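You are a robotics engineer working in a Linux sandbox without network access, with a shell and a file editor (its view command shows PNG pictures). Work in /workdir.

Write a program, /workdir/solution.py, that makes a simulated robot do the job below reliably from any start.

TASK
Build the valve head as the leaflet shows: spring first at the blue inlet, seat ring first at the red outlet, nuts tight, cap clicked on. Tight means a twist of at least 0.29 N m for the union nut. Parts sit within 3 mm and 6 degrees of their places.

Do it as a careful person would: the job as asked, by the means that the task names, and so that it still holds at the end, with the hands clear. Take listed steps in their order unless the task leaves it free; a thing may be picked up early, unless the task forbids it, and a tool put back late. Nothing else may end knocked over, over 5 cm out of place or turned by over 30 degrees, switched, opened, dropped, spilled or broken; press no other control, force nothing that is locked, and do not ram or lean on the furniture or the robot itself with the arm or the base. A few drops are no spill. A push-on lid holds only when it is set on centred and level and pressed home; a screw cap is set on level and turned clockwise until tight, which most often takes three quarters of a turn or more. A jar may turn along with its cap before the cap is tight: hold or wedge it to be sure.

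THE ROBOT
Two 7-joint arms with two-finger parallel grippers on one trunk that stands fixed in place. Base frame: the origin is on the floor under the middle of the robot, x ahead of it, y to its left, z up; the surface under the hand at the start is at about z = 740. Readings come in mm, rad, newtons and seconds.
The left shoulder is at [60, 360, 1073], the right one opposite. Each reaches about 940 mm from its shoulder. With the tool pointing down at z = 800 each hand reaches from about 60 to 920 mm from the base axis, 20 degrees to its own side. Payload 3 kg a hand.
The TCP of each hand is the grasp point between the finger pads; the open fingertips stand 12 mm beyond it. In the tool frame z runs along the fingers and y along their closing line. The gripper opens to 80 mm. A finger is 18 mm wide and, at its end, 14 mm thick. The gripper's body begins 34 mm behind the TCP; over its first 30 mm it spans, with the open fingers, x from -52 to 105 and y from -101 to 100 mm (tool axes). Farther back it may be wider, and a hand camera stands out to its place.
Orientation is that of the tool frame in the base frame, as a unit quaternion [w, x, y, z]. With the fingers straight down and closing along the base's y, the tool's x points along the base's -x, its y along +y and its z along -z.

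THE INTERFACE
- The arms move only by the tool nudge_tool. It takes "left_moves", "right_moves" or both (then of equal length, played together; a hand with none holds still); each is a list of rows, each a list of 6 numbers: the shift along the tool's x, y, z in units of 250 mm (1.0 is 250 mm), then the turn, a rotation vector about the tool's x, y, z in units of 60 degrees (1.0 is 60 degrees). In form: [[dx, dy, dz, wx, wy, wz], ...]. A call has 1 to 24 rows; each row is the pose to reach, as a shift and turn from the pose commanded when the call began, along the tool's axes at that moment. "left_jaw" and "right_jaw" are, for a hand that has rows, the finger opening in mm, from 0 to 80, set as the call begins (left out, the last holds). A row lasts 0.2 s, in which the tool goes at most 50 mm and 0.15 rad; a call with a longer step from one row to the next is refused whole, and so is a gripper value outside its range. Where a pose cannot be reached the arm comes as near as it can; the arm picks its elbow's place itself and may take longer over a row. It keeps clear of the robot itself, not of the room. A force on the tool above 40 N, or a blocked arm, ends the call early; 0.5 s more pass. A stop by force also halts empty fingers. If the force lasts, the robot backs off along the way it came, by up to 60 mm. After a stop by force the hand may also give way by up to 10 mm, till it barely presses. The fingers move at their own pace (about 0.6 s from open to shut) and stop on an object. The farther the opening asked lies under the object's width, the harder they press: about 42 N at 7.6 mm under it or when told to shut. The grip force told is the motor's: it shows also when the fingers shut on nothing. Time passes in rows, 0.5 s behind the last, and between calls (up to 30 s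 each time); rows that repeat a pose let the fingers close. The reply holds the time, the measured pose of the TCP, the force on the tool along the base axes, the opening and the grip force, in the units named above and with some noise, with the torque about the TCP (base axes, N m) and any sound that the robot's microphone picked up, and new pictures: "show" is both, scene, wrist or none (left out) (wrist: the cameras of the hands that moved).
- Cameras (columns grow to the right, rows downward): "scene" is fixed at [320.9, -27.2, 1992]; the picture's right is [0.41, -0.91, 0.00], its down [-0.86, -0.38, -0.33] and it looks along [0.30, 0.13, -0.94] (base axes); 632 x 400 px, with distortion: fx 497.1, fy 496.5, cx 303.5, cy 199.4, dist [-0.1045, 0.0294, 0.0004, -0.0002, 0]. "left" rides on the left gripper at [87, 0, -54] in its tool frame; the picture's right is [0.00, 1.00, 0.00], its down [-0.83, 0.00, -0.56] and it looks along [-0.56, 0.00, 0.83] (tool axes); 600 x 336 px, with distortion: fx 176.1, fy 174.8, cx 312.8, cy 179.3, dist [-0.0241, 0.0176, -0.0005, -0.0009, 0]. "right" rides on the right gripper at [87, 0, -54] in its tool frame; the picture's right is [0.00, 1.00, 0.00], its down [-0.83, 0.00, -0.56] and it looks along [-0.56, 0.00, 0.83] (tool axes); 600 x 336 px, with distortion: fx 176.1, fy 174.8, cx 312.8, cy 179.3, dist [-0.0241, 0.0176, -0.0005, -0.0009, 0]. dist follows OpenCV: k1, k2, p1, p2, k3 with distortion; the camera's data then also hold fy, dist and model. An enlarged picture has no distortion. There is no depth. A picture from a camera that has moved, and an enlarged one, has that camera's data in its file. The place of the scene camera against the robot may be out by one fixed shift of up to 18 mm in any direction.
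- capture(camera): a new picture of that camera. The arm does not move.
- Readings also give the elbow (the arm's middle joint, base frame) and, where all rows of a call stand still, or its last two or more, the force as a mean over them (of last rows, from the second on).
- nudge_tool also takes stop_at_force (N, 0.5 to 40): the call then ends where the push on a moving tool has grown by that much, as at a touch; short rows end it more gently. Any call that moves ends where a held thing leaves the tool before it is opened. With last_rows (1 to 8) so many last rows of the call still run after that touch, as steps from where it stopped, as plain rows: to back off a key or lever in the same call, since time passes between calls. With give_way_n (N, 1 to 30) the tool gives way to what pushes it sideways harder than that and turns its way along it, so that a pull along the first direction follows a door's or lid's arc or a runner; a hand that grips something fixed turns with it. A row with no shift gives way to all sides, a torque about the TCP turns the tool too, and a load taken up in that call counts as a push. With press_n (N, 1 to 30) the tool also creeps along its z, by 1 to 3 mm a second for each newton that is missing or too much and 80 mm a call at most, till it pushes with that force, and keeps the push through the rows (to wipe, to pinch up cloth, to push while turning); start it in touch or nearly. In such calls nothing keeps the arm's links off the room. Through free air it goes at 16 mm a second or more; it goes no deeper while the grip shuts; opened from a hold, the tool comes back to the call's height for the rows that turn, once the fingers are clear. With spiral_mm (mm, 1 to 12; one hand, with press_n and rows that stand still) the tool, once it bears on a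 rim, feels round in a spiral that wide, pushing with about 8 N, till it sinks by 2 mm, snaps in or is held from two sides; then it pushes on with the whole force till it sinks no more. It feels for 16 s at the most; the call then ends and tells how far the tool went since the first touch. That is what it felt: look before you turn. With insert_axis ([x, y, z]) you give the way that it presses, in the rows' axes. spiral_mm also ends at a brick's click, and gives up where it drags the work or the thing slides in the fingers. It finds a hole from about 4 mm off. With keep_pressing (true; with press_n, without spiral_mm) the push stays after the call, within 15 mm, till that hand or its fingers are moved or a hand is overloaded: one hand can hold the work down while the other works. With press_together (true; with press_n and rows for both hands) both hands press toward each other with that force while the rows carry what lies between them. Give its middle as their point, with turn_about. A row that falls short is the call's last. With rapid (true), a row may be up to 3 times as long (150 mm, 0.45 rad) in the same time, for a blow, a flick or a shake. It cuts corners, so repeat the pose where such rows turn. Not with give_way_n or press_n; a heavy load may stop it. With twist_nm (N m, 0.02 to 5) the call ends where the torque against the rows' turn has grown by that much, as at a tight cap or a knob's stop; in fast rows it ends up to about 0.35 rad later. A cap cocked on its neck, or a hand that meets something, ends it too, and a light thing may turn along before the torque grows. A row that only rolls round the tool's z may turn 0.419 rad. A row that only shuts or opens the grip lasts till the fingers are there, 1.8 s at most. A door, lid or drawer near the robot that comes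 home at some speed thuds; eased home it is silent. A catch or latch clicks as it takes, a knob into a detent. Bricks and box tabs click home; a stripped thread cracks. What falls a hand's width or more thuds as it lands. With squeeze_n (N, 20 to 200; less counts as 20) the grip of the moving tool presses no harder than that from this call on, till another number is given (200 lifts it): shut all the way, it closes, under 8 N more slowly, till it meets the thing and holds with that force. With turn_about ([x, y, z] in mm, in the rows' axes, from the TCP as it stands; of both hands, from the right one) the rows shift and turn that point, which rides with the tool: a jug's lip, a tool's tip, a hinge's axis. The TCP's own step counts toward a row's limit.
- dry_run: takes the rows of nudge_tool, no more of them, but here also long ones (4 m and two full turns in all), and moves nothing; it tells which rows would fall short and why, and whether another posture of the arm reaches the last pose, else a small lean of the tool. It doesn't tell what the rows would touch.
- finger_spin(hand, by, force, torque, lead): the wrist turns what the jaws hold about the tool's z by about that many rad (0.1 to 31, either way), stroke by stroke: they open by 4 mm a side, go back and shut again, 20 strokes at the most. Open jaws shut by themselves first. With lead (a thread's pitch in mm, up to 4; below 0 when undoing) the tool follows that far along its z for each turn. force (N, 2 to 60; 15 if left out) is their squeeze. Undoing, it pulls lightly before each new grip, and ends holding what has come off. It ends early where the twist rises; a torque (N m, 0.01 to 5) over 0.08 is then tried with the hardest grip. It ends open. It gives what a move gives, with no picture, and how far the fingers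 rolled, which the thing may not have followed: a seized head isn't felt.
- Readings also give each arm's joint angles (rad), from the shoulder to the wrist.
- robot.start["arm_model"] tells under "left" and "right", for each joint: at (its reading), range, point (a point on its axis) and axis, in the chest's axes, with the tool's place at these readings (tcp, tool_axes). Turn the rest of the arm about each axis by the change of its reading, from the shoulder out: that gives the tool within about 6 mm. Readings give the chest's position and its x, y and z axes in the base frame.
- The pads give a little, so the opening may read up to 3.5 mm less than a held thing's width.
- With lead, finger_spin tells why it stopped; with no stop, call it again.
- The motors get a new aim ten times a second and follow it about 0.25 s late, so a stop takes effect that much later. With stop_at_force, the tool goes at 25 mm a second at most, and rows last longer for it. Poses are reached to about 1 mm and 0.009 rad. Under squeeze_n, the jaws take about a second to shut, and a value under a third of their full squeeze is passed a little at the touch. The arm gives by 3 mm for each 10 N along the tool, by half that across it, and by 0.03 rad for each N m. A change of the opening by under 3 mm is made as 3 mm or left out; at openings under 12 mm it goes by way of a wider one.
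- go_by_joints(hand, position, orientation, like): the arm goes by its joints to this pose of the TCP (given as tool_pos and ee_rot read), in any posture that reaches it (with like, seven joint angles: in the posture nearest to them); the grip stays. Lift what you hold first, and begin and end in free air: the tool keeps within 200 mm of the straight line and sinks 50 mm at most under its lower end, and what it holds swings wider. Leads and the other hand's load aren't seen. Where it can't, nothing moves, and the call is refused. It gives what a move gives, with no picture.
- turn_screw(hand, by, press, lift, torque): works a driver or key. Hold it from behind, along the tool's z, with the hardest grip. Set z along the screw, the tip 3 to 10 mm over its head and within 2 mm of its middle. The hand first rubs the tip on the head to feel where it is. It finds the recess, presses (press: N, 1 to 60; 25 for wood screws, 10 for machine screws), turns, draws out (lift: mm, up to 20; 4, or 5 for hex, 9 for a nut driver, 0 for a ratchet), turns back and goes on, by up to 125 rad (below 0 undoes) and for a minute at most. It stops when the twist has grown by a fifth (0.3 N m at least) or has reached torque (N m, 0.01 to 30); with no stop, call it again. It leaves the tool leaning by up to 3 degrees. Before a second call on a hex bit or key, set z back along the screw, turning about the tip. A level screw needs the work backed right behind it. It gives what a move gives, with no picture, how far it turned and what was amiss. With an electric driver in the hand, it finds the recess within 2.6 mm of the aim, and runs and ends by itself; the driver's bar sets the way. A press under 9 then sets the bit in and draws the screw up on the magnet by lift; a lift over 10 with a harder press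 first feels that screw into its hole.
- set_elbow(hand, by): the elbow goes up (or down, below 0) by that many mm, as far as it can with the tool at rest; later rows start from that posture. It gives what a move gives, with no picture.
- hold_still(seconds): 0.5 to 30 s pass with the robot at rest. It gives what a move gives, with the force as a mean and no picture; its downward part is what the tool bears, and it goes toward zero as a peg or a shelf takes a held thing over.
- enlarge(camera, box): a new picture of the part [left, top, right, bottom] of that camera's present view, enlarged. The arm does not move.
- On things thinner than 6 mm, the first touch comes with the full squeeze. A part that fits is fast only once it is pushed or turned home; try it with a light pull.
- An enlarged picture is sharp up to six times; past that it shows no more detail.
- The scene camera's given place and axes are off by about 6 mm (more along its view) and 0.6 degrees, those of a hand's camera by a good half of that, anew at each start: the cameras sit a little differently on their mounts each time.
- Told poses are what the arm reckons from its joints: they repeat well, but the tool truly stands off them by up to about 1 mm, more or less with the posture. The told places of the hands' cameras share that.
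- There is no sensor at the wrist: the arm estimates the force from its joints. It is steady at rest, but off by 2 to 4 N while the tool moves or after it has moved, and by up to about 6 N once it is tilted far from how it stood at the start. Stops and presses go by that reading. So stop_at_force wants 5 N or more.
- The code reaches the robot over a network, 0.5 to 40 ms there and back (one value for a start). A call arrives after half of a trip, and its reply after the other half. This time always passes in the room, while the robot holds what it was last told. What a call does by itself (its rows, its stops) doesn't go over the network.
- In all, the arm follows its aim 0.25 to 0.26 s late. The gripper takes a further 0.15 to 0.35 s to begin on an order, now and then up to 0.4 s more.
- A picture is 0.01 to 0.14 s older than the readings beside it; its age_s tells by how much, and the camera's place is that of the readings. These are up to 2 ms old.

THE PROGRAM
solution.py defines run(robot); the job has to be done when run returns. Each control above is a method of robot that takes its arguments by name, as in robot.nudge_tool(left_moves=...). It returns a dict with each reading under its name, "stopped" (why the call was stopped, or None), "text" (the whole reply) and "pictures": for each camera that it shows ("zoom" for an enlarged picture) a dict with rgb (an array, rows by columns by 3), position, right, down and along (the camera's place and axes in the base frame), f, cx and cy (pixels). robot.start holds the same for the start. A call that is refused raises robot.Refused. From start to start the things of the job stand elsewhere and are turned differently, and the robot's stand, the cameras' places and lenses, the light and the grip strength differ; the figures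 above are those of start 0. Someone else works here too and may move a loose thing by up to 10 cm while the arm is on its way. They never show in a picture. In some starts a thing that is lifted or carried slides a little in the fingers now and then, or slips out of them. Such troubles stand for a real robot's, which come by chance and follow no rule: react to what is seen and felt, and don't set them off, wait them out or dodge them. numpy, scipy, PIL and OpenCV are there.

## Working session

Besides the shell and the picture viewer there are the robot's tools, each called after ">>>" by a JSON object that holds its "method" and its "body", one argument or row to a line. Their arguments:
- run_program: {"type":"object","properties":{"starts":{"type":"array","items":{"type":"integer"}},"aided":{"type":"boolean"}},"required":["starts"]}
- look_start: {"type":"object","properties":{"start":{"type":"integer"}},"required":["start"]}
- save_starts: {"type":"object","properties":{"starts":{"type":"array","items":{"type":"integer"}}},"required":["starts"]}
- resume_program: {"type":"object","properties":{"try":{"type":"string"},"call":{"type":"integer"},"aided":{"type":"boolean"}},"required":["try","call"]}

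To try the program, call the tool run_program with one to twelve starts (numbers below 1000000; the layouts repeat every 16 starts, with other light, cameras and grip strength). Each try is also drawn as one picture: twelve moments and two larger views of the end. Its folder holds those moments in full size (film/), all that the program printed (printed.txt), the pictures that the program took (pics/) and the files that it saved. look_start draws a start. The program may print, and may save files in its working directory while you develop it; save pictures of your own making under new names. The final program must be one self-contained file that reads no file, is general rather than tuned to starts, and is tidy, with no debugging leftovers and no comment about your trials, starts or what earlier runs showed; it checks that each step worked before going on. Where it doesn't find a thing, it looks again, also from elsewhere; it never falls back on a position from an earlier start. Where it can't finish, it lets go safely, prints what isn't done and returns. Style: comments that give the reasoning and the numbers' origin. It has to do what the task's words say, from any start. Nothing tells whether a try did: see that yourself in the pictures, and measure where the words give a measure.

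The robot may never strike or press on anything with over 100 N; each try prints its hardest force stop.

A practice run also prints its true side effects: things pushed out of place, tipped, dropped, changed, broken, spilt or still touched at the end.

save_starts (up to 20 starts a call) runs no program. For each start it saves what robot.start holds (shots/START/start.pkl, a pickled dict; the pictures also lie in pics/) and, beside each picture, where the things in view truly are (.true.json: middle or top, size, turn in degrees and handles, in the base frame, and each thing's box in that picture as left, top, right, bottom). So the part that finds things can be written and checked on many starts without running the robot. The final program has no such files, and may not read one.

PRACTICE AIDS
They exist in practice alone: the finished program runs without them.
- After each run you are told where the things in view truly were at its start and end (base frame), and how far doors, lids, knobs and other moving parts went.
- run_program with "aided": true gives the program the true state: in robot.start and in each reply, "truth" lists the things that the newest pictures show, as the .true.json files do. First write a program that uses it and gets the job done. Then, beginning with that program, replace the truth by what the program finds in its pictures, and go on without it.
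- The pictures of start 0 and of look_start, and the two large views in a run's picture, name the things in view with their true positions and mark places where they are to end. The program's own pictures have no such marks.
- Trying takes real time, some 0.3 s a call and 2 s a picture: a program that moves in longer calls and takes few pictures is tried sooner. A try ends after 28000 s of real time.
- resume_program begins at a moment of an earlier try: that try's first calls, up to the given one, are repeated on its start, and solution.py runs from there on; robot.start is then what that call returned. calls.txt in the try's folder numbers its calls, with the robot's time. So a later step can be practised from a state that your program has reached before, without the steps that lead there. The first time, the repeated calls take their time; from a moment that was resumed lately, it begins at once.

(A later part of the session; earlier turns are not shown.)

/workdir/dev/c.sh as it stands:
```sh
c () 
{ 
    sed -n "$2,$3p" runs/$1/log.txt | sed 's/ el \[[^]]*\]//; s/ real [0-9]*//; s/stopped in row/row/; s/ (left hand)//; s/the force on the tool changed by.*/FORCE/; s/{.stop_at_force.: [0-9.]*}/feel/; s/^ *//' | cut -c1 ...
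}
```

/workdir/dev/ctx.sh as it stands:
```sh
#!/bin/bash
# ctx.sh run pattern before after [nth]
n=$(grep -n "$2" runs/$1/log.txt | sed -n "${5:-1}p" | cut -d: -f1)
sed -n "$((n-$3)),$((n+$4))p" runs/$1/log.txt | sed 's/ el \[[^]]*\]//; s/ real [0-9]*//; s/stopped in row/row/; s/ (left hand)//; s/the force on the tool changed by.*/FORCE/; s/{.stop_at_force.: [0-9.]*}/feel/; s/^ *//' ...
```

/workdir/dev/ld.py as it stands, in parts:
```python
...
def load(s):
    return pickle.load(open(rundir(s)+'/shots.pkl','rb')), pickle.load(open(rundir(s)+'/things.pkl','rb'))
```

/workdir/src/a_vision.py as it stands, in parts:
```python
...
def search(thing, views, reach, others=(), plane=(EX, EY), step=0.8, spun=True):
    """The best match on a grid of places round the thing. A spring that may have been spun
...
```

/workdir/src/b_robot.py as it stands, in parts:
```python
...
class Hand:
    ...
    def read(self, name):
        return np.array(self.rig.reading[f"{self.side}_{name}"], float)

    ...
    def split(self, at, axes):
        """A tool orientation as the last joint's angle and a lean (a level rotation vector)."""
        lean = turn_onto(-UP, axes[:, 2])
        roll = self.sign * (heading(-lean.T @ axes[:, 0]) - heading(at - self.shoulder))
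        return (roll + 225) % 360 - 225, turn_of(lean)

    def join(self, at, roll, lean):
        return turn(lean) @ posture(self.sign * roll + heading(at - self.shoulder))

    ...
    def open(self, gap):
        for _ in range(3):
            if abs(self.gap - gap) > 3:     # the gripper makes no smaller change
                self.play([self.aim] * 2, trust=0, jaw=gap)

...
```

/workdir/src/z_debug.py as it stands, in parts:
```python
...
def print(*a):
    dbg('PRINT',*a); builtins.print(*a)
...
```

```bash
cd /workdir; grep -n "PRINT\|^> fit" runs/031_start0/log.txt | sed -n 7,16p | cut -c1-100; dev/ctx.sh 031_start0 "did not close on the gasket" 22 0; echo; dev/ctx.sh 031_start0 "met something" 9 0 1; echo; dev/ctx.sh 031_start0 "met something" 9 0 2;echo;  dev/ctx.sh 031_start0 "met something" 9 0 3; echo; dev/ctx.sh 031_start0 "gasket slipped" 14 0
```

```text
340:> fit ['gasket blue'] call 213 real 185
365:PRINT Trying again: the fingers did not close on the gasket as they should.
394:PRINT Trying again: the fingers met something above the gasket.
515:> fit ['gasket red'] call 348 real 275
536:PRINT Trying again: the fingers met something above the gasket.
597:PRINT Trying again: the fingers met something above the gasket.
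708:PRINT Trying again: the gasket slipped out of the fingers.
790:> fit ['hose tail blue'] call 594 real 426
828:> fit ['nozzle red'] call 617 real 443
868:> fit ['union nut red'] call 642 real 458
> plan [] call 213
grip left [832.1, 13.1, 763.3] yaw -50 pitch 25 lack 2.4
mv l t=303.1 n=9  p=[780.9, -0.6, 833.3] gap 37.2/0.0 F [-1.9, -0.3, -0.1] Tz 0.18 
mv l t=304.8 n=6  p=[831.3, 12.9, 818.2] gap 37.2/0.1 F [-0.9, 1.1, 0.5] Tz 0.3 
mv l t=305.9 n=2 {'left_jaw': 45.0} p=[831.3, 12.9, 818.2] gap 45.2/0.0 F [-0.7, 1.1, 0.5] Tz 0.29 
> examine [] call 216
fit#82 [examine] gasket at [831.8, 15.5, 754.4] tilt 2.9 score 0.84 col 1.00 | err [-0.2, 0.5, -0.6] tilt 3
mv l t=308.5 n=9  p=[813.2, 20.7, 818.6] gap 45.2/0.0 F [-0.2, 0.0, 1.6] Tz -0.01 
mv l t=310.0 n=5  p=[809.7, 23.3, 818.6] gap 45.2/0.0 F [1.2, 0.3, -0.7] Tz 0.06 
fit#83 [examine] gasket at [831.7, 15.8, 754.7] tilt 3.1 score 0.79 col 1.00 | err [-0.3, 0.8, -0.3] tilt 3
fit#84 [examine] gasket at [831.4, 15.9, 754.9] tilt 3.1 score 0.78 col 1.00 | err [-0.6, 0.9, -0.1] tilt 3
> plan [] call 220
grip left [828.7, 12.0, 764.8] yaw -21 pitch 20 lack 3.2
mv l t=313.0 n=7  p=[829.1, 12.4, 805.3] gap 45.2/0.1 F [-1.9, -1.6, -1.0] Tz 0.17 
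fit#85 [pick] gasket at [831.4, 16.0, 754.9] tilt 3.1 score 0.81 col 1.00 | err [-0.6, 1.0, -0.1] tilt 3
rack [835.2, 42.8, 739.7] yaw 0.1 score 0.75
mv l t=314.1 n=2  p=[828.8, 14.0, 804.7] gap 45.2/0.0 F [-0.7, -1.2, -0.8] Tz 0.23 
mv l t=316.0 n=7 feel p=[828.9, 14.2, 774.9] gap 45.2/0.1 F [-1.6, 0.5, 1.5] Tz 0.22 
mv l t=317.7 n=6 feel p=[829.0, 13.9, 765.1] gap 45.2/0.1 F [-1.5, -0.9, 0.3] Tz 0.26 
> close_on [] call 225
mv l t=319.8 n=2 {'squeeze_n': 20, 'left_jaw': 24.0} p=[829.9, 13.5, 765.2] gap 25.5/0.6 F [-1.0, -2.2, 0.3] Tz 0.24 
mv l t=321.1 n=2 {'left_jaw': 45.0} p=[829.7, 14.0, 765.1] gap 45.4/0.0 F [-0.7, -1.1, 0.1] Tz 0.2 
PRINT Trying again: the fingers did not close on the gasket as they should.

mv l t=341.0 n=9  p=[829.5, 14.5, 813.7] gap 45.4/0.0 F [-1.2, -0.4, 1.8] Tz 0.09 
mv l t=342.3 n=4  p=[830.8, 13.2, 814.4] gap 45.4/0.1 F [-2.0, 1.2, -0.3] Tz 0.12 
fit#89 [pick] gasket at [833.4, 16.2, 752.0] tilt 12.3 score 0.75 col 1.00 | err [-0.6, 1.2, -0.0] tilt 13
rack [835.7, 43.4, 739.7] yaw 0.1 score 0.75
mv l t=343.4 n=2  p=[830.3, 13.9, 814.3] gap 45.4/0.2 F [-1.5, 0.9, 0.3] Tz 0.15 
mv l t=345.9 n=10 feel p=[829.4, 13.8, 770.7] gap 45.4/0.1 F [0.5, 0.2, 0.6] Tz 0.16 
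mv l t=346.8 n=2  p=[829.4, 13.8, 770.7] gap 45.4/0.1 F [0.7, 0.4, 0.5] Tz 0.14 
mv l t=347.7 n=2  p=[830.1, 13.8, 769.8] gap 45.4/0.0 F [1.2, -0.9, 1.3] Tz 0.18 
mv l t=349.1 n=6 feel p=[830.1, 13.7, 767.8] gap 45.4/0.0 F [1.7, -0.4, 2.2] Tz 0.16 ['row 4: FORCE
PRINT Trying again: the fingers met something above the gasket.

fit#108 [examine] gasket at [833.3, 15.6, 752.0] tilt 11.8 score 0.67 col 1.00 | err [-0.7, 0.6, -0.0] tilt 13
> plan [] call 354
grip left [834.7, 15.1, 762.6] yaw -49 pitch 25 lack 5.0
mv l t=499.6 n=9  p=[834.7, 15.3, 815.2] gap 46.2/0.1 F [-1.4, -0.2, 0.2] Tz 0.2 
fit#109 [pick] gasket at [833.2, 16.5, 752.0] tilt 11.8 score 0.76 col 1.00 | err [-0.8, 1.5, -0.0] tilt 13
rack [835.6, 43.7, 739.7] yaw 0.1 score 0.72
mv l t=500.7 n=2  p=[832.4, 15.6, 815.1] gap 46.2/0.0 F [-0.8, 0.2, 0.4] Tz 0.25 
mv l t=503.2 n=10 feel p=[832.5, 15.8, 772.4] gap 46.2/0.1 F [-0.7, 0.1, -0.2] Tz 0.17 
mv l t=505.0 n=6 feel p=[833.4, 14.8, 765.5] gap 46.2/0.0 F [-0.6, -0.5, 0.6] Tz 0.13 ['row 6: FORCE
PRINT Trying again: the fingers met something above the gasket.

grip left [830.9, 12.7, 760.5] yaw -50 pitch 25 lack 6.4
mv l t=584.1 n=9  p=[817.4, 21.1, 819.4] gap 46.2/0.0 F [-1.7, 0.6, 0.2] Tz 0.04 
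mv l t=586.4 n=9  p=[829.3, 13.4, 813.9] gap 46.2/0.1 F [0.5, -0.8, 0.9] Tz 0.08 
mv l t=587.7 n=4  p=[830.9, 12.4, 814.0] gap 46.2/0.1 F [1.3, 0.0, 1.5] Tz 0.08 
fit#113 [pick] gasket at [833.5, 16.1, 751.9] tilt 13.5 score 0.75 col 1.00 | err [-0.5, 1.1, -0.1] tilt 13
rack [835.8, 43.5, 739.7] yaw 0.1 score 0.74
mv l t=588.8 n=2  p=[830.1, 14.0, 813.8] gap 46.2/0.1 F [0.0, 0.8, 0.9] Tz 0.08 
mv l t=591.3 n=10 feel p=[829.9, 13.9, 770.5] gap 46.2/0.0 F [0.1, 2.4, 1.2] Tz 0.07 
mv l t=592.9 n=7 feel p=[829.9, 14.1, 767.9] gap 46.0/0.1 F [0.3, 0.5, 2.1] Tz 0.18 ['row 5: FORCE
PRINT Trying again: the fingers met something above the gasket.

mv l t=718.1 n=2  p=[739.7, 70.9, 806.6] gap 46.2/0.1 F [-2.0, -1.1, -0.2] Tz -0.07 
fit#122 [pick] gasket at [739.0, 71.0, 741.8] tilt 0.3 score 0.92 col 1.00 | err [-0.0, 1.0, -0.2] tilt 0
mv l t=719.1 n=2  p=[739.8, 71.0, 806.6] gap 46.2/0.1 F [-2.1, -1.0, -0.3] Tz -0.09 
mv l t=721.6 n=10 feel p=[738.3, 70.6, 762.3] gap 46.2/0.0 F [-0.8, 0.8, 1.0] Tz 0.01 
mv l t=722.5 n=2  p=[739.2, 71.2, 762.4] gap 46.2/0.0 F [-0.8, -0.2, 0.4] Tz -0.07 
mv l t=724.5 n=7 feel p=[738.4, 71.1, 751.6] gap 46.2/0.3 F [-0.3, -1.0, 0.3] Tz -0.04 
mv l t=725.4 n=2  p=[739.0, 70.9, 751.7] gap 46.2/0.0 F [-0.2, -1.4, -1.7] Tz -0.11 
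> close_on [] call 514
mv l t=727.7 n=2 {'squeeze_n': 20, 'left_jaw': 24.0} p=[738.8, 70.9, 751.8] gap 24.3/3.0 F [-0.3, -1.4, -0.9] Tz -0.11 
fit#123 [close_on] gasket at [738.6, 70.8, 741.8] tilt 1.4 score 0.85 col 1.00 | err [-0.4, 0.8, -0.2] tilt 0
load [0.2, 0.1, 10.04] gap 24.3
> insert ['gasket', 'red'] call 516
mv l t=729.2 n=4  p=[738.7, 71.1, 807.0] gap 24.3/3.1 F [-0.7, -0.3, 0.5] Tz 0.17 
mv l t=730.5 n=9  p=[726.3, 65.7, 807.7] gap 23.8/0.1 F [0.7, 0.0, -0.2] Tz -0.01 ['row 4: the held thing left the tool; the commanded pose is now the measured one']
PRINT Trying again: the gasket slipped out of the fingers.
```

```bash
cd /workdir; grep -n "40 N\|over 40\|stopped" runs/031_start14/log.txt | grep -v "stop_at_force" | cut -c1-330 | head; sed -n '/^class Rack/,/^class [A-Q,S-Z]/p' src/a_vision.py | head -80
```

```text
410:    mv l t=348.1 n=2 {'left_jaw': 46.0} p=[706.5, 0.2, 754.0] gap 46.0/0.1 F [-1.2, -0.3, 0.6] Tz -0.15 el [306.0, 172.0, 1176.0] ['stopped in row 1 (left hand): the force on the tool passed its limit at 40 N (the readings are from after the ']
class Rack:
    """The bolted rack that the gaskets lie on, with the origin under the middle of its plate."""
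    name, colour, feature = "rack", "white", "edge"
    # The plate and four rails as middle, half sizes and height; two cups and two bolts likewise.
    BLOCKS = [(0, 0, 30, 106.5, 5.7)] + [(x, y, 2.4, 22, 14) for x in (-9, 9) for y in (12.5, 70.5)]
    DISCS = [(0, -37.7, 8.9, 12.3), (0, -80.7, 8.9, 12.3), (22, 98.5, 5, 10), (-22, -98.5, 5, 10)]

    def __init__(self):
        points, along = [], []
        for x, y, a, b, z in self.BLOCKS:
            corners = np.array([(-a, -b, 0), (a, -b, 0), (a, b, 0), (-a, b, 0)]) + [x, y, z]
            for start, end in zip(corners, np.roll(corners, -1, 0)):
                points.append(np.linspace(start, end, min(int(norm(end - start) / 3), 30) + 4)[1:-1])
                along.append(np.tile(unit(end - start), (len(points[-1]), 1)))
        for (x, y, _, z), radius in itertools.product(self.DISCS[:2], (8.9, 5.9)):
            rim, tangents = circle(radius, z, 20)
            points.append(rim + [x, y, 0])
            along.append(tangents)
        self.lines = np.vstack(points), np.vstack(along)

    def outline(self, eye):
        return self.lines

    def contains(self, points):
        return np.zeros(points.shape[:-1], bool)

    def relief(self, points, margin):
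        """Its height under the points, with everything widened by the margin."""
        u, v = points[..., 0], points[..., 1]
        return np.max([z * ((abs(u - x) < a + margin) & (abs(v - y) < b + margin)) for x, y, a, b, z in self.BLOCKS]
                      + [z * (np.hypot(u - x, v - y) < r + margin) for x, y, r, z in self.DISCS], axis=0)


class Fingers:
```

```bash
cd /workdir; . dev/c.sh; c 031_start14 392 416; grep -n "passed its limit" runs/031_start14/log.txt | cut -c150-500; grep -l "passed its limit" runs/0[23]*/log.txt
```

```text
mv l t=331.9 n=2  p=[835.5, 75.8, 766.8] gap 44.5/0.1 F [0.3, -1.2, -1.4] Tz -0.09 
mv l t=332.8 n=2  p=[835.5, 75.8, 766.7] gap 44.5/0.0 F [0.3, -1.3, -1.5] Tz -0.08 
mv l t=333.7 n=2  p=[834.1, 76.2, 766.6] gap 44.5/0.1 F [0.0, -1.2, -1.2] Tz -0.12 
mv l t=334.6 n=2  p=[834.0, 76.3, 766.5] gap 44.5/0.1 F [-0.1, -1.2, -1.1] Tz -0.12 
> close_on [] call 249
mv l t=336.1 n=2 {'squeeze_n': 20, 'left_jaw': 24.0} p=[834.6, 76.1, 766.8] gap 25.0/2.0 F [0.3, -1.7, -1.4] Tz -0.11 
fit#89 [close_on] gasket at [834.7, 77.1, 756.2] tilt 5.5 score 0.50 col 1.00 | err [1.7, -1.9, 0.2] tilt 3
load [2.41, -0.08, 10.36] gap 25.0
> set_down [] call 251
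mv l t=337.2 n=2  p=[834.7, 76.4, 786.5] gap 25.0/3.3 F [1.2, -1.9, 0.2] Tz -0.13 
mv l t=338.6 n=4  p=[834.7, 76.4, 786.5] gap 25.0/2.4 F [1.2, -1.8, 0.1] Tz -0.13 
fit#90 [check_load] gasket at [834.8, 77.4, 775.8] tilt 5.5 score 0.50 col 1.00 | err [0.8, -2.6, -0.2] tilt 3
load [2.49, -0.16, 10.48] False
mv l t=339.8 n=2  p=[835.1, 75.9, 811.5] gap 25.0/2.2 F [-0.6, -0.9, -0.7] Tz -0.03 
mv l t=342.1 n=9  p=[706.6, -0.7, 810.3] gap 25.0/2.6 F [-0.1, -1.3, -1.2] Tz -0.07 
mv l t=343.1 n=2  p=[706.8, -0.6, 808.6] gap 25.0/2.5 F [-0.7, -1.7, -0.7] Tz -0.04 
mv l t=345.8 n=11 feel p=[706.5, -0.5, 760.3] gap 25.0/2.7 F [-0.9, -0.9, -1.0] Tz -0.08 
mv l t=347.1 n=4 feel p=[706.6, -0.4, 753.8] gap 25.0/2.1 F [-0.8, -0.6, 1.8] Tz -0.06 
mv l t=348.1 n=2 {'left_jaw': 46.0} p=[706.5, 0.2, 754.0] gap 46.0/0.1 F [-1.2, -0.3, 0.6] Tz -0.15 ['row 1: the force on the tool passed its limit at 40 N (the read
mv l t=349.4 n=4  p=[706.7, -0.2, 767.9] gap 46.0/0.1 F [0.6, -1.3, -2.5] Tz -0.22 
> pick ['gasket'] call 262
> locate ['gasket'] call 262
> plan [] call 262
grip left [706.0, 0.0, 753.2] yaw -20 pitch 0 lack 4.9
mv l t=351.1 n=3  p=[706.9, -0.2, 809.0] gap 46.0/0.1 F [-0.9, -0.6, -1.2] Tz -0.05 
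w 1 (left hand): the force on the tool passed its limit at 40 N (the readings are from after the ']
runs/020_start3/log.txt
runs/025_start11/log.txt
runs/025_start4/log.txt
runs/026_start9/log.txt
runs/031_start14/log.txt
```

```bash
cd /workdir; for s in 1 4 14 13; do echo == $s; n=$(grep -n "^> click" runs/031_start$s/log.txt | cut -d: -f1); sed -n "$((n+3)),$((n+16))p" runs/031_start$s/log.txt | sed 's/ el \[[^]]*\]//; s/ real [0-9]*//; s/stopped in row/row/; s/ (left hand)//; s/the force on the tool changed by.*/FORCE/; s/{.stop_at_force.: [0-9.]*}/feel/; s/^ *//' | cut -c1-150; done; grep -h "heard" runs/031_*/log.txt | sed 's/.*heard/heard/' | cut -c1-60 | sort | uniq -c
```

```text
== 1
mv l t=991.6 n=2 {'squeeze_n': 20, 'left_jaw': 0.0} p=[508.2, -21.2, 887.0] gap 0.0/2.2 F [-0.4, -2.4, 0.5] Tz -0.13 
mv l t=992.5 n=2 {'squeeze_n': 20, 'left_jaw': 0.0} p=[508.2, -21.2, 887.0] gap 0.0/2.5 F [-0.3, -2.4, 0.4] Tz -0.12 
mv l t=993.4 n=2 {'squeeze_n': 20, 'left_jaw': 0.0} p=[508.2, -21.2, 887.0] gap 0.0/2.4 F [-0.3, -2.4, 0.5] Tz -0.13 
mv l t=995.5 n=9 feel p=[508.4, -21.3, 875.9] gap 0.0/1.9 F [0.5, -1.2, 2.7] Tz -0.2 ['heard: snap', 'row 8: FORCE
mv l t=997.0 n=5  p=[508.2, -21.2, 890.7] gap 0.0/2.0 F [0.8, 1.0, -0.3] Tz -0.12 
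> confirm ['cap red'] call 674
> inspect ['cap red'] call 674
mv l t=998.6 n=5  p=[519.2, -43.6, 907.0] gap 0.0/1.9 F [0.9, 0.9, 2.7] Tz -0.15 
fit#150 [inspect] cap at [507.6, -20.9, 854.3] tilt 0.4 score 0.79 col 1.00 | err [-0.4, -0.9, 0.3] tilt 0
PRINT The valve head is built.
mv l t=1001.1 n=9  p=[518.9, 109.8, 992.0] gap 0.0/2.0 F [-0.9, -1.8, 0.7] Tz -0.07 
mv tuck t=1002.3 p=[519.0, 109.5, 991.7] 
mv l t=1004.0 n=6  p=[520.3, 160.1, 1020.2] gap 0.0/2.2 F [0.9, -0.9, 1.2] Tz 0.05 
mv tuck t=1005.3 p=[520.1, 159.9, 1020.3] 
== 4
mv l t=962.7 n=2 {'squeeze_n': 20, 'left_jaw': 0.0} p=[509.1, -38.7, 887.4] gap 0.0/3.1 F [-1.3, 1.3, 1.3] Tz 0.13 
mv l t=963.6 n=2 {'squeeze_n': 20, 'left_jaw': 0.0} p=[509.1, -38.7, 887.4] gap 0.0/3.2 F [-1.3, 1.3, 1.2] Tz 0.14 
mv l t=964.5 n=2 {'squeeze_n': 20, 'left_jaw': 0.0} p=[509.1, -38.7, 887.4] gap 0.0/2.6 F [-1.3, 1.4, 1.3] Tz 0.13 
mv l t=966.8 n=9 feel p=[509.7, -38.7, 875.8] gap 0.0/2.7 F [-3.1, 1.4, 0.7] Tz 0.2 ['heard: snap', 'row 9: FORCE
mv l t=968.3 n=5  p=[509.6, -38.8, 890.9] gap 0.0/2.4 F [-1.7, 1.0, 0.0] Tz 0.11 
> confirm ['cap red'] call 648
> inspect ['cap red'] call 648
mv l t=969.9 n=5  p=[524.7, -58.3, 907.4] gap 0.0/2.3 F [-2.7, 1.2, -0.6] Tz -0.02 
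fit#150 [inspect] cap at [509.4, -38.3, 853.4] tilt 0.5 score 0.82 col 1.00 | err [0.4, -0.3, -0.6] tilt 0
PRINT The valve head is built.
mv l t=972.3 n=9  p=[521.5, 92.9, 985.1] gap 0.0/2.5 F [-2.2, -0.7, 0.5] Tz 0.0 
mv tuck t=973.3 p=[521.7, 92.9, 985.2] 
mv l t=975.2 n=7  p=[519.6, 159.8, 1020.0] gap 0.0/2.8 F [-1.4, 0.1, 0.6] Tz 0.13 
mv tuck t=976.4 p=[519.9, 159.8, 1020.2] 
== 14
mv l t=1150.2 n=2 {'squeeze_n': 20, 'left_jaw': 0.0} p=[665.6, 85.4, 887.6] gap 0.0/2.1 F [0.7, -0.9, -0.8] Tz -0.11 
mv l t=1151.1 n=2 {'squeeze_n': 20, 'left_jaw': 0.0} p=[665.6, 85.4, 887.6] gap 0.0/2.7 F [0.6, -0.8, -0.8] Tz -0.11 
mv l t=1152.0 n=2 {'squeeze_n': 20, 'left_jaw': 0.0} p=[665.6, 85.4, 887.6] gap 0.0/2.4 F [0.7, -0.8, -0.7] Tz -0.11 
mv l t=1154.2 n=9 feel p=[665.6, 85.9, 876.5] gap 0.0/3.0 F [0.1, -1.4, 1.1] Tz -0.16 ['heard: snap', 'row 8: FORCE
mv l t=1155.7 n=5  p=[665.6, 86.0, 891.5] gap 0.0/2.6 F [0.2, -1.2, -1.6] Tz -0.25 
> confirm ['cap red'] call 815
> inspect ['cap red'] call 815
mv l t=1157.3 n=5  p=[670.8, 62.0, 907.3] gap 0.0/2.9 F [-0.2, -0.4, -0.7] Tz -0.19 
fit#164 [inspect] cap at [665.6, 85.5, 854.5] tilt 0.5 score 0.74 col 1.00 | err [-0.4, -1.5, 0.5] tilt 0
PRINT The valve head is built.
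mv l t=1159.8 n=9  p=[557.0, 134.9, 992.4] gap 0.0/3.0 F [0.1, -1.6, -1.2] Tz -0.24 
mv tuck t=1160.9 p=[557.1, 135.3, 992.4] 
mv l t=1162.6 n=6  p=[519.8, 160.1, 1020.7] gap 0.0/2.5 F [0.1, -0.9, 0.3] Tz -0.26 
mv tuck t=1163.4 p=[519.8, 160.1, 1020.6] 
== 13
mv l t=1214.3 n=2 {'squeeze_n': 20, 'left_jaw': 0.0} p=[650.6, -2.0, 887.7] gap 0.0/2.2 F [1.0, -0.1, 0.8] Tz -0.21 
mv l t=1215.2 n=2 {'squeeze_n': 20, 'left_jaw': 0.0} p=[650.6, -2.0, 887.7] gap 0.0/2.0 F [0.9, -0.1, 0.9] Tz -0.22 
mv l t=1216.1 n=2 {'squeeze_n': 20, 'left_jaw': 0.0} p=[650.6, -2.0, 887.7] gap 0.0/2.2 F [1.0, -0.1, 0.9] Tz -0.22 
mv l t=1218.5 n=9 feel p=[651.0, -2.0, 876.4] gap 0.0/2.1 F [0.4, 0.4, 4.9] Tz -0.08 
mv l t=1220.0 n=5  p=[651.4, -2.1, 875.3] gap 0.0/2.7 F [-4.1, 3.2, 12.6] Tz -0.01 ['heard: snap']
mv l t=1221.9 n=7  p=[651.2, -2.1, 890.2] gap 0.0/2.3 F [0.2, 0.5, -0.5] Tz -0.1 
> confirm ['cap red'] call 849
> inspect ['cap red'] call 849
mv l t=1223.5 n=5  p=[649.1, -26.3, 907.4] gap 0.0/1.6 F [1.6, 0.3, 0.3] Tz -0.15 
fit#178 [inspect] cap at [650.8, -1.6, 853.0] tilt 0.2 score 0.66 col 1.00 | err [0.8, -0.6, -0.0] tilt 0
PRINT The valve head is built.
mv l t=1226.1 n=9  p=[566.3, 93.4, 979.9] gap 0.0/2.3 F [1.6, -0.1, 0.0] Tz -0.05 
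mv tuck t=1227.3 p=[566.3, 93.3, 980.3] 
mv l t=1229.4 n=8  p=[519.7, 160.0, 1021.0] gap 0.0/2.1 F [2.6, -0.1, -0.6] Tz 0.1 
      2 heard: snap', 'stopped in row 8 (left hand): the force on th
      1 heard: snap', 'stopped in row 9 (left hand): the force on th
      5 heard: snap']
      1 heard: thud', 'stopped in row 6 (left hand): the held thing 
```

```bash
cd /workdir; cat > dev/slips.py <<'E'
import re,glob,sys
for f in sorted(glob.glob('runs/*/log.txt')):
    if int(f[5:8])<int(sys.argv[1]): continue
    L=open(f).read().split('\n'); t0=None; part=None; last=None; n=0; out=[]
    for i,l in enumerate(L):
        if l.startswith('> pick'): part=l.split("'")[1] if "'" in l else '?'
        if l.startswith('> close_on'): t0='next'; n+=1
        m=re.search(r'mv \w+ t=([\d.]+).*p=\[([^\]]*)\]',l)
        if m:
            t=float(m.group(1)); 
            if t0=='next' and 'squeeze' not in l: t0=last
            last=t; p=m.group(2)
            if 'left the tool' in l and isinstance(t0,float): out.append(f"{part} OUT +{t-t0:.1f}s z={float(p.split(',')[2]):.0f}")
        if 'has slid' in l: out.append(f'{part} slid')
        if 'TILTED' in l and 'gasket' not in l: out.append(l.strip()[:70])
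    print(f[5:-8],n,'picks;','; '.join(out))
E
python dev/slips.py 16
```

```text
020_start2 25 picks; spring slid; spring slid; spring slid; gasket slid
020_start3 13 picks; spring slid; gasket slid; gasket slid; gasket slid
021_start2 0 picks; 
022_start2 0 picks; 
023_start2 0 picks; 
023_start3 0 picks; 
024_start1 13 picks; union nut OUT +17.8s z=873
024_start2 11 picks; gasket OUT +2.9s z=812
024_start3 15 picks; ball slid; union nut OUT +19.2s z=880; union nut slid
024_start5 14 picks; 
025_start0 10 picks; gasket OUT +5.3s z=765
025_start10 18 picks; spring slid; nozzle slid
025_start11 18 picks; seat ring OUT +2.7s z=822
025_start14 14 picks; 
025_start4 16 picks; 
025_start6 17 picks; cap slid
025_start7 21 picks; spring slid; spring OUT +1.5s z=801; spring slid; spring slid; spring slid; nozzle OUT +2.9s z=864
025_start8 10 picks; gasket OUT +7.8s z=769
026_start0 0 picks; 
026_start1 2 picks; 
026_start11 9 picks; gasket OUT +1.1s z=768; gasket OUT +1.1s z=768; gasket OUT +1.1s z=768; gasket OUT +1.1s z=768; gasket OUT +1.3s z=770; gasket OUT +2.6s z=771; gasket OUT +0.9s z=766
026_start13 6 picks; 
026_start14 13 picks; gasket OUT +0.8s z=770
026_start15 5 picks; gasket OUT +0.8s z=767; gasket OUT +0.9s z=766
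026_start4 9 picks; gasket OUT +14.1s z=818
026_start5 10 picks; 
026_start8 12 picks; gasket OUT +0.8s z=774; gasket OUT +0.9s z=774; gasket OUT +0.7s z=766
026_start9 3 picks; gasket OUT +7.3s z=780
031_start0 17 picks; gasket OUT +2.8s z=808
031_start1 14 picks; 
031_start11 19 picks; gasket OUT +1.3s z=772; gasket OUT +1.1s z=767; gasket OUT +1.2s z=776; nozzle OUT +5.6s z=842
031_start13 23 picks; union nut OUT +1.8s z=881
031_start14 19 picks; 
031_start15 13 picks; gasket OUT +2.5s z=809; gasket OUT +1.3s z=775; gasket OUT +1.2s z=774; gasket OUT +12.2s z=830
031_start4 15 picks; 
031_start5 11 picks; spring slid; TILTED ('seat ring', (510.0, -33.0, 799.0)) 13; spring OUT +4.0s z=774; gasket OUT +5.8s z=829
031_start8 18 picks; gasket OUT +1.4s z=778
031_start9 18 picks; spring slid; nozzle OUT +5.3s z=822; union nut slid; cap slid
```

```bash
cd /workdir; sed -n 1,175p src/a_vision.py
```

```text
import collections
import contextlib
import itertools

import cv2
import numpy as np
from scipy import ndimage
from scipy.optimize import least_squares
from scipy.spatial.transform import Rotation

EX, EY, UP = np.eye(3)


def turn(degrees):
    """Rotation matrix (or a stack of them) from a rotation vector in degrees."""
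    return Rotation.from_rotvec(np.asarray(degrees, float), degrees=True).as_matrix()


def turn_of(matrix):
    """Rotation vector in degrees of a rotation matrix."""
    return Rotation.from_matrix(matrix).as_rotvec(degrees=True)


def turn_onto(a, b):
    """The shortest rotation that takes the unit vector a onto b."""
    axis = np.cross(a, b)
    return turn(unit(axis) * angle(a, b))


def norm(v):
    return np.linalg.norm(v, axis=-1)


def unit(v):
    return v / np.maximum(norm(v), 1e-9)[..., None]


def angle(a, b):
    return float(np.degrees(np.arccos(np.clip(unit(a) @ unit(b), -1, 1))))


def level(v):
    """A vector without its height."""
    return v * np.array([1.0, 1.0, 0.0])


def heading(v):
    return float(np.degrees(np.arctan2(v[1], v[0])))


def toward(degrees):
    return turn(UP * degrees) @ EX


def circle(radius, height, count):
    """Points and tangents of a level circle about the z axis."""
    a = np.arange(count) * 2 * np.pi / count
    c, s = np.cos(a), np.sin(a)
    return np.c_[radius * c, radius * s, np.full(count, height)], np.c_[-s, c, 0 * a]


# ---------------------------------------------------------------- the parts' shapes

class Turned:
    """A part that is round about its z axis, with the origin half way up.

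    `section` is its half section as (radius, height over the foot), anticlockwise; a third
    number marks the corners that show as a circle in a picture. `face` is the radius and
    height at which its colour shows from above. `narrowed` scales it along its y.
    """
    feature = "edge"
    CELL = 0.25

    def __init__(self, name, colour, face, section, narrowed=1.0):
        self.name, self.colour, self.face, self.section = name, colour, face, section
        self.scale = np.array([1, narrowed, 1])
        corners = np.array([c[:2] for c in section], float)
        self.radius, self.height = corners.max(0)
        drawn = np.zeros((int(self.height / self.CELL) + 9, int(self.radius / self.CELL) + 9), np.uint8)
        cv2.fillPoly(drawn, [np.round(corners / self.CELL + [0, 4]).astype(np.int32)], 1)
        # Pared by half a millimetre, so that a surface does not hide its own edges.
        self.solid = cv2.erode(drawn, np.ones((5, 5), np.uint8)) > 0
        corners -= [0, self.height / 2]
        rims = [circle(r, z, max(16, int(2.2 * r))) for (r, z), c in zip(corners, section) if len(c) > 2]
        self.rim, self.rim_along = map(np.vstack, zip(*rims))
        self.walls, skin, facing = [], [], []
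        for (r0, z0), (r1, z1) in zip(corners, np.roll(corners, -1, 0)):
            if z1 - z0 > 5 and abs(r1 - r0) < 1:
                self.walls += [((r0 + r1) / 2, z) for z in np.arange(z0 + 1.5, z1 - 1, 3)]
            if np.hypot(r1 - r0, z1 - z0) > 3 and r0 + r1 > 0:
                skin.append(circle((r0 + r1) / 2, (z0 + z1) / 2, 12)[0])
                facing.append(unit(circle(z1 - z0, r0 - r1, 12)[0]))
        self.skin, self.facing = np.vstack(skin), np.vstack(facing)

    def outline(self, eye):
        """Points and tangents of the lines to be expected from `eye` (own frame)."""
        points, along = [self.rim], [self.rim_along]
        for r, z in self.walls:
            if np.hypot(*eye[:2]) > 2 * r:
                a = np.arctan2(eye[1], eye[0]) + np.array([1, -1]) * np.arccos(r / np.hypot(*eye[:2]))
                points.append(np.c_[r * np.cos(a), r * np.sin(a), [z, z]])
                along.append([UP, UP])
        return np.vstack(points) * self.scale, np.vstack(along) * self.scale

    def surface(self, eye):
        """Points and normals on its larger faces."""
        return self.skin * self.scale, self.facing

    def contains(self, points):
        col = (np.hypot(points[..., 0], points[..., 1] / self.scale[1]) / self.CELL + 0.5).astype(int)
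        row = ((points[..., 2] + self.height / 2) / self.CELL + 4.5).astype(int)
        return self.solid[row.clip(0, len(self.solid) - 1), col.clip(0, self.solid.shape[1] - 1)]


class Ball:
    name, colour, face, feature, radius, height = "ball", "dark", (7, 11), "edge", 11.0, 22.0

    def outline(self, eye):
        points, along = circle(10.7, 1.0, 40)       # its dark outline looks 0.3 mm smaller than it is
        frame = turn_onto(UP, unit(eye))
        return points @ frame.T, along @ frame.T

    def surface(self, eye):
        points = circle(8.0, 7.5, 12)[0] @ turn_onto(UP, unit(eye)).T
        return points, unit(points)

    def contains(self, points):
        return norm(points) < self.radius - 0.5


class Spring:
    """A barrel spring of 6.5 turns. Its wire shows as a bright line, not as two edges."""
    name, colour, face, feature, radius, height = "spring", "wire", (12, 11), "line", 15.0, 21.0

    def __init__(self):
        t = np.linspace(0, 6.5, 170)
        r = np.interp(np.minimum(t, 6.5 - t), [0.9, 2.0], [10.35, 14.05])
        z = np.interp(t, [0.7, 5.8], [-9.6, 9.6])
        self.wire = np.c_[r * np.cos(2 * np.pi * t), r * np.sin(2 * np.pi * t), z]
        self.along = unit(np.gradient(self.wire, axis=0))

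    def outline(self, eye):
        return self.wire, self.along

    def surface(self, eye):
        return self.wire[::5], unit(eye - self.wire[::5])

    def contains(self, points):
        return np.zeros(points.shape[:-1], bool)


class Rack:
    """The bolted rack that the gaskets lie on, with the origin under the middle of its plate."""
    name, colour, feature = "rack", "white", "edge"
    # The plate and four rails as middle, half sizes and height; two cups and two bolts likewise.
    BLOCKS = [(0, 0, 30, 106.5, 5.7)] + [(x, y, 2.4, 22, 14) for x in (-9, 9) for y in (12.5, 70.5)]
    DISCS = [(0, -37.7, 8.9, 12.3), (0, -80.7, 8.9, 12.3), (22, 98.5, 5, 10), (-22, -98.5, 5, 10)]

    def __init__(self):
        points, along = [], []
        for x, y, a, b, z in self.BLOCKS:
            corners = np.array([(-a, -b, 0), (a, -b, 0), (a, b, 0), (-a, b, 0)]) + [x, y, z]
            for start, end in zip(corners, np.roll(corners, -1, 0)):
                points.append(np.linspace(start, end, min(int(norm(end - start) / 3), 30) + 4)[1:-1])
                along.append(np.tile(unit(end - start), (len(points[-1]), 1)))
        for (x, y, _, z), radius in itertools.product(self.DISCS[:2], (8.9, 5.9)):
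            rim, tangents = circle(radius, z, 20)
            points.append(rim + [x, y, 0])
            along.append(tangents)
        self.lines = np.vstack(points), np.vstack(along)

    def outline(self, eye):
        return self.lines

    def contains(self, points):
```

```bash
cd /workdir; sed -n '/^class Fingers/,$p' src/a_vision.py
```

```text
class Fingers:
    """The two fingers in the tool frame, as things that hide what lies behind them."""

    def __init__(self, gap):
        self.gap = gap

    def contains(self, points):
        side = np.abs(points[..., 1]) - self.gap / 2
        return (np.abs(points[..., 0]) < 10) & (side > 0.3) & (side < 25) & (points[..., 2] < 13)


# The sizes were measured in enlarged pictures of the parts, to about 0.1 mm.
SPRING, BALL, RACK = Spring(), Ball(), Rack()
RING = Turned("seat ring", "white", (11.5, 12), [
    (7.4, 1.7, 1), (8.9, 0), (14.3, 0), (15, 0.9, 1), (15, 11.1, 1), (14.3, 12), (8.9, 12), (7.4, 10.3, 1)])
GASKET = Turned("gasket", "red", (15, 4), [
    (11.9, 0.6, 1), (12.4, 0), (17.4, 0), (18, 0.6, 1), (18, 3.4, 1), (17.4, 4), (12.4, 4), (11.9, 3.4, 1)])
OVAL = Turned("gasket", "red", GASKET.face, GASKET.section, narrowed=24 / 36)     # as the fingers squash it
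TAIL = Turned("hose tail", "metal", (14, 7), [
    (6.9, 0, 1), (17.9, 0, 1), (17.9, 7, 1), (10.1, 7, 1), (10.1, 40), (9, 44.4, 1), (8.5, 45), (6.9, 44.8, 1)])
NOZZLE = Turned("nozzle", "metal", (14, 7), [
    (3.9, 0, 1), (17.9, 0, 1), (17.9, 7, 1), (9.5, 7, 1), (9.5, 25, 1), (6, 28), (5.9, 52.8, 1), (5.2, 54),
    (3.9, 53.8, 1)])
NUT = Turned("union nut", "metal", (19, 18), [
    (22.3, 0, 1), (26, 0), (27, 1, 1), (27, 17), (26.1, 18, 1), (11.45, 17.6, 1), (11.45, 14), (22.3, 14)])
CAP = Turned("cap", "yellow", (6, 20), [
    (6.4, 0, 1), (9.5, 0, 1), (9.5, 18.3, 1), (8.1, 20, 1), (0, 20), (0, 15.5), (6.4, 15.5)])
PORT = Turned("port", "metal", (22, 32), [
    (5.85, 0), (22, 0), (22, 25), (22.01, 38), (22, 65.1), (21.3, 66, 1), (19.5, 66, 1), (18.4, 64.8, 1), (18.4, 60),
    (16.6, 60, 1), (15.4, 58.8, 1), (15.4, 14), (5.85, 14)])
PORT.walls = []         # its polished side mirrors the mat and shows no outline


class Thing:
    """A shape at a place: its middle and its axes in the base frame, and how well it matched."""

    def __init__(self, shape, at, axes=np.eye(3), score=0.0):
        self.shape, self.at, self.axes, self.score = shape, np.array(at, float), axes, score

    @property
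    def axis(self):
        return self.axes[:, 2]

    @property
    def tilt(self):
        return angle(self.axis, UP)

    @property
    def top(self):
        return self.at + self.axis * self.shape.height / 2

    @property
    def foot(self):
        return self.at - self.axis * self.shape.height / 2

    def own(self, points):
        return (points - self.at) @ self.axes

    def placed(self, points):
        return points @ self.axes.T + self.at


# ---------------------------------------------------------------- pictures

MAT_TINT = np.array([-0.26, -0.11])     # log(R/G) and log(B/G) of the green mat, less those of grey


def tint(rgb):
    """log(R/G), log(B/G) and log(G): a colour cast or the exposure only shifts these."""
    r, g, b = np.moveaxis(np.log(cv2.GaussianBlur(rgb.astype(np.float32), (0, 0), 0.8) + 4), 2, 0)
    return np.dstack([r - g, b - g, g])


class View:
    """An enlarged picture (it has no distortion) and the camera that took it."""

    def __init__(self, picture, mount, mat, fingers):
        self.rgb, self.f = picture["rgb"], picture["f"]
        self.middle = np.array([picture["cx"], picture["cy"]])
        u, _, vt = np.linalg.svd(np.c_[picture["right"], picture["down"], picture["along"]])
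        self.told = np.array(picture["position"], float), u @ vt
        self.mat, self.fingers, self.fields = mat, fingers, {}
        self.correct(mount)

    def correct(self, mount):
        """Apply the camera's error on its mount: shift (mm) and turn (degrees) in its own axes."""
        at, axes = self.told
        self.eye, self.axes = at + axes @ mount[:3], axes @ turn(mount[3:])

    def pixel(self, points):
        q = (points - self.eye) @ self.axes
        return self.middle + self.f * q[..., :2] / np.maximum(q[..., 2:], 1.0)

    def shows(self, points, margin=2):
        p = self.pixel(points)
        return ((p > margin) & (p < np.array(self.rgb.shape[1::-1]) - 1 - margin)).all(-1)

    def scale(self, point):
        """Pixels to the millimetre at that point."""
        return self.f / max((point - self.eye) @ self.axes[:, 2], 1.0)

    def sample(self, image, points):
        """The image's values at a (rows, columns, 3) array of points."""
        return cv2.remap(image, self.pixel(points).astype(np.float32), None, cv2.INTER_LINEAR)

    def unhidden(self, points, things):
        """Which points are in the picture, with none of the things and no finger before them."""
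        rays = points[:, None] + unit(self.eye - points)[:, None] * np.arange(0.8, 64, 1.2)[:, None]
        seen = self.shows(points)
        for thing in (*things, self.fingers):
            seen &= ~thing.shape.contains(thing.own(rays)).any(1)
        return seen

    def paint(self, colour):
        """Mask of the pixels of that colour, judged against the mat's tint in this camera."""
        if colour not in self.fields:
            shade = tint(self.rgb)
            red, blue = np.moveaxis(shade[..., :2] - self.mat + MAT_TINT, 2, 0)
            is_mat = np.hypot(red - MAT_TINT[0], blue - MAT_TINT[1]) < 0.13
            light = shade[..., 2] - np.median(shade[..., 2][is_mat] if is_mat.mean() > 0.05 else shade[..., 2])
            grey = (np.hypot(red, blue) < 0.2) & ~is_mat
            masks = dict(mat=is_mat, metal=grey & (light > -0.5), wire=grey, white=grey & (light > 0.3),
                         dark=grey & (light < -0.35), red=(red > 0.5) & (red > -blue),
                         yellow=(blue < -0.6) & (red < 0.45), blue=(blue > 0.3) & (red < -0.2))
            self.fields.update({name: mask.astype(np.float32) for name, mask in masks.items()})
        return self.fields[colour]

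    def lines(self, feature):
        """Thin lines of weight 0 to 1 as complex numbers, with twice their normal's angle.

        Doubling the angle makes light-to-dark and dark-to-light alike, as it must be for
        polished metal, and lets unordered clutter cancel out.
        """
        image = cv2.GaussianBlur(np.sqrt(self.rgb.astype(np.float32) / 255 + 0.02), (0, 0), 0.9)
        if feature == "edge":
            square = ((cv2.Sobel(image, -1, 1, 0) + 1j * cv2.Sobel(image, -1, 0, 1)) ** 2).mean(2) / 64
            strength, slope = np.sqrt(np.abs(square)), np.sqrt(square) * 2e4
            thin = cv2.Canny(slope.real.astype(np.int16), slope.imag.astype(np.int16), 30, 30, L2gradient=True) > 0
        else:
            grey = cv2.GaussianBlur(image.mean(2), (0, 0), 0.7)
            xx, yy, xy = (cv2.Sobel(grey, -1, *order) / 4 for order in ((2, 0), (0, 2), (1, 1)))
            square = -(xx - yy + 2j * xy)
            strength = np.maximum(np.abs(square) - xx - yy, 0) / 2 * (xx + yy < 0)
            across = np.exp(0.5j * np.angle(square))
            rows, cols = np.indices(grey.shape, np.float32)
            thin = np.all([strength >= cv2.remap(strength, cols + s * across.real, rows + s * across.imag,
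                                                 cv2.INTER_LINEAR) for s in (1, -1)], axis=0)
        grain = np.percentile(np.sqrt(np.abs(square)) if feature == "edge" else np.abs(square), 30)
        weight = np.clip((strength - 2 * grain) / max(4 * grain, 0.008), 0, 1)
        return thin * weight * np.exp(1j * np.angle(square))

    def field(self, shape, blur):
        """The lines smeared by about `blur` pixels, scaled so that a clear one peaks at 1.

        For a part of a vivid colour, only the lines that touch this colour count."""
        vivid = shape.colour if shape.colour in ("red", "yellow") else None
        step = max(0, round(2 * np.log2(blur / 0.9)))
        key = shape.feature, vivid, step
        if shape.feature not in self.fields:
            lines = self.lines(shape.feature)
            self.fields[shape.feature] = np.dstack([lines.real, lines.imag]).astype(np.float32)
        if key not in self.fields:
            lines, sigma = self.fields[shape.feature], 0.9 * 2 ** (step / 2)
            if vivid:
                lines = lines * cv2.dilate(self.paint(vivid), np.ones((7, 7)))[..., None]
            self.fields[key] = cv2.GaussianBlur(lines, (0, 0), sigma) * 2.5 * sigma
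        return self.fields[key]


class Matcher:
    """Scores small moves of a thing: the share of its visible outline that the views confirm."""

    def __init__(self, thing, views, others=()):
        self.thing, self.seen = thing, []
        for view in views:
            points, along = thing.shape.outline(thing.own(view.eye))
            points, along = thing.placed(points), along @ thing.axes.T
            keep = view.unhidden(points, [thing, *others])
            if keep.sum() >= 12:
                points = points[keep]
                x, y = unit(view.pixel(points + 0.05 * along[keep]) - view.pixel(points)).T
                self.seen.append((view, points - thing.at, np.c_[y * y - x * x, -2 * x * y]))

    def scores(self, moves, blur):
        """`moves` are rows of a shift (mm) and a turn about the middle (degrees); blur in mm."""
        total, count = np.zeros(len(moves)), 1e-9
        turns = turn(moves[:, 3:]).transpose(0, 2, 1) if moves[:, 3:].any() else np.eye(3)
        for view, points, normal in self.seen:
            field = view.field(self.thing.shape, blur * view.scale(self.thing.at))
            found = view.sample(field, points @ turns + (self.thing.at + moves[:, :3])[:, None])
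            total += np.minimum((found * normal).sum(2), 1).sum(1)
            count += len(points)
        return total / count

    def moved(self, move, score):
        return Thing(self.thing.shape, self.thing.at + move[:3], turn(move[3:]) @ self.thing.axes, float(score))


def colour_share(thing, view, others=()):
    """The share of the thing's visible faces that has its colour."""
    points, facing = thing.shape.surface(thing.own(view.eye))
    points, facing = thing.placed(points), facing @ thing.axes.T
    keep = view.unhidden(points, [thing, *others]) & ((unit(view.eye - points) * facing).sum(1) > 0.3)
    if thing.shape.colour == "metal" and thing.tilt < 30:
        keep &= facing[:, 2] > 0.8      # polished sides mirror the mat
    return float(view.sample(view.paint(thing.shape.colour), points[keep][None]).mean()) if keep.any() else 0.0


def shifts(*vectors):
    return [np.r_[v, 0, 0, 0] for v in vectors]


def turns(*vectors):
    return [np.r_[0, 0, 0, v] for v in vectors]


def search(thing, views, reach, others=(), plane=(EX, EY), step=0.8, spun=True):
    """The best match on a grid of places round the thing. A spring that may have been spun
    about its axis is also tried all round."""
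    ticks = np.arange(-round(reach / step), round(reach / step) + 1) * step
    grid = np.array(list(itertools.product(ticks, ticks))) @ np.array(shifts(*plane))
    best = []
    for spin in range(0, 360, 30 if thing.shape is SPRING and spun else 360):
        matcher = Matcher(Thing(thing.shape, thing.at, thing.axes @ turn(UP * spin)), views, others)
        scores = matcher.scores(grid, 0.7 * step)
        best.append(matcher.moved(grid[scores.argmax()], scores.max()))
    return max(best, key=lambda t: t.score)


def refine(thing, views, freedoms=(), others=(), plane=(EX, EY)):
    """Climb to the best match near the thing, in the plane and along the further freedoms.

    Each freedom is a move of the size by which the thing may be off. Random moves are drawn
    round the best ones so far, which copes with freedoms that look much alike in a picture.
    """
    moves = shifts(*(0.6 * v for v in plane)) + list(freedoms)
    if thing.shape is SPRING:
        moves += turns(12 * thing.axis)
    moves = np.array(moves)
    dice = np.random.default_rng(0)
    spread = np.eye(len(moves))
    for blur in (0.7, 0.4, 0.22):
        matcher, middle = Matcher(thing, views, others), np.zeros(len(moves))
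        for _ in range(4):
            trials = dice.multivariate_normal(middle, spread, 40 * len(moves))
            best = trials[np.argsort(-matcher.scores(trials @ moves, blur))[:len(trials) // 7]]
            spread = 0.3 * spread + (best - middle).T @ (best - middle) / len(best)
            middle = best.mean(0)
        thing = matcher.moved(middle @ moves, matcher.scores((middle @ moves)[None], 0.3)[0])
    return thing
```

```bash
cd /workdir; ls runs/031_start5/ runs/031_start5/film | head -40; ls runs/031_start5/pics | tail -5; cat dev/rk.py; python - <<'E'
import pickle,cv2,numpy as np
R=pickle.load(open('runs/031_start5/rec.pkl','rb'))
idx=[i for i,r in enumerate(R) if r['ctx'] in('inspect','align')][-3:]
print(idx)
ims=[cv2.imdecode(R[i]['view']['rgb'],1)[...,::-1] for i in idx]
print([i.shape for i in ims])
cv2.imwrite('/tmp/t.jpg',np.vstack(ims[-3:]))
E
```

```text
runs/031_start5/:
calls.txt
film
film.png
log.txt
map.png
pics
printed.txt
rec.pkl
sheet0.jpg
sheet1.jpg
sheet2.jpg
sheet3.jpg
solution.py

runs/031_start5/film:
00_0s.png
01_38s.png
02_78s.png
03_125s.png
04_178s.png
05_249s.png
06_312s.png
07_431s.png
08_594s.png
09_733s.png
10_859s.png
11_964s.png
735_zoom.png
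738_zoom.json
738_zoom.png
742_zoom.json
742_zoom.png
import sys,json,glob,pickle,re
sys.path.insert(0,'/workdir/dev')
for f in sorted(glob.glob('/workdir/src/[a-y]_*.py')): exec(compile(open(f).read(),f,'exec'))
def mount_of(run):
    l=[x for x in open(f'/workdir/runs/{run}/log.txt') if x.startswith('  mount')][1]
    return np.array(eval(l.split('mount')[1].split('mark')[0]))
def pics(run,n=None,mount=None):
    out=[]; m=mount_of(run) if mount is None else mount
    for f in sorted(glob.glob(f'/workdir/runs/{run}/pics/*zoom.png'))[:n]:
        p=json.load(open(f[:-3]+'json')); p['rgb']=cv2.imread(f)[...,::-1].copy()
        v=View(p,m,MAT_TINT,Thing(Fingers(80),[0,0,3000])); v.name=f; out.append(v)
    mat=np.median(tint(out[0].rgb)[...,:2],axis=(0,1))
    for v in out: v.mat=mat
    return out
def ortho(v,c,z,hx,hy,k):
    X,Y=np.meshgrid(np.arange(hx,-hx,-1/k),np.arange(hy,-hy,-1/k),indexing='ij')
    return v.sample(v.rgb,np.dstack([X+c[0],Y+c[1],X*0+z]))
def recview(r):
    w=r['view']; g,at,ax=w['fingers']
    v=View.__new__(View); v.rgb=cv2.imdecode(w['rgb'],1); v.f=w['f']; v.middle=w['middle']; v.told=w['told']; v.mat=w['mat']; v.fingers=Thing(Fingers(g),at,ax); v.fields={}; v.eye=w['eye']; v.axes=w['axes']
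    return v
[105, 107, 108]
[(332, 600, 3), (332, 600, 3), (332, 600, 3)]
```

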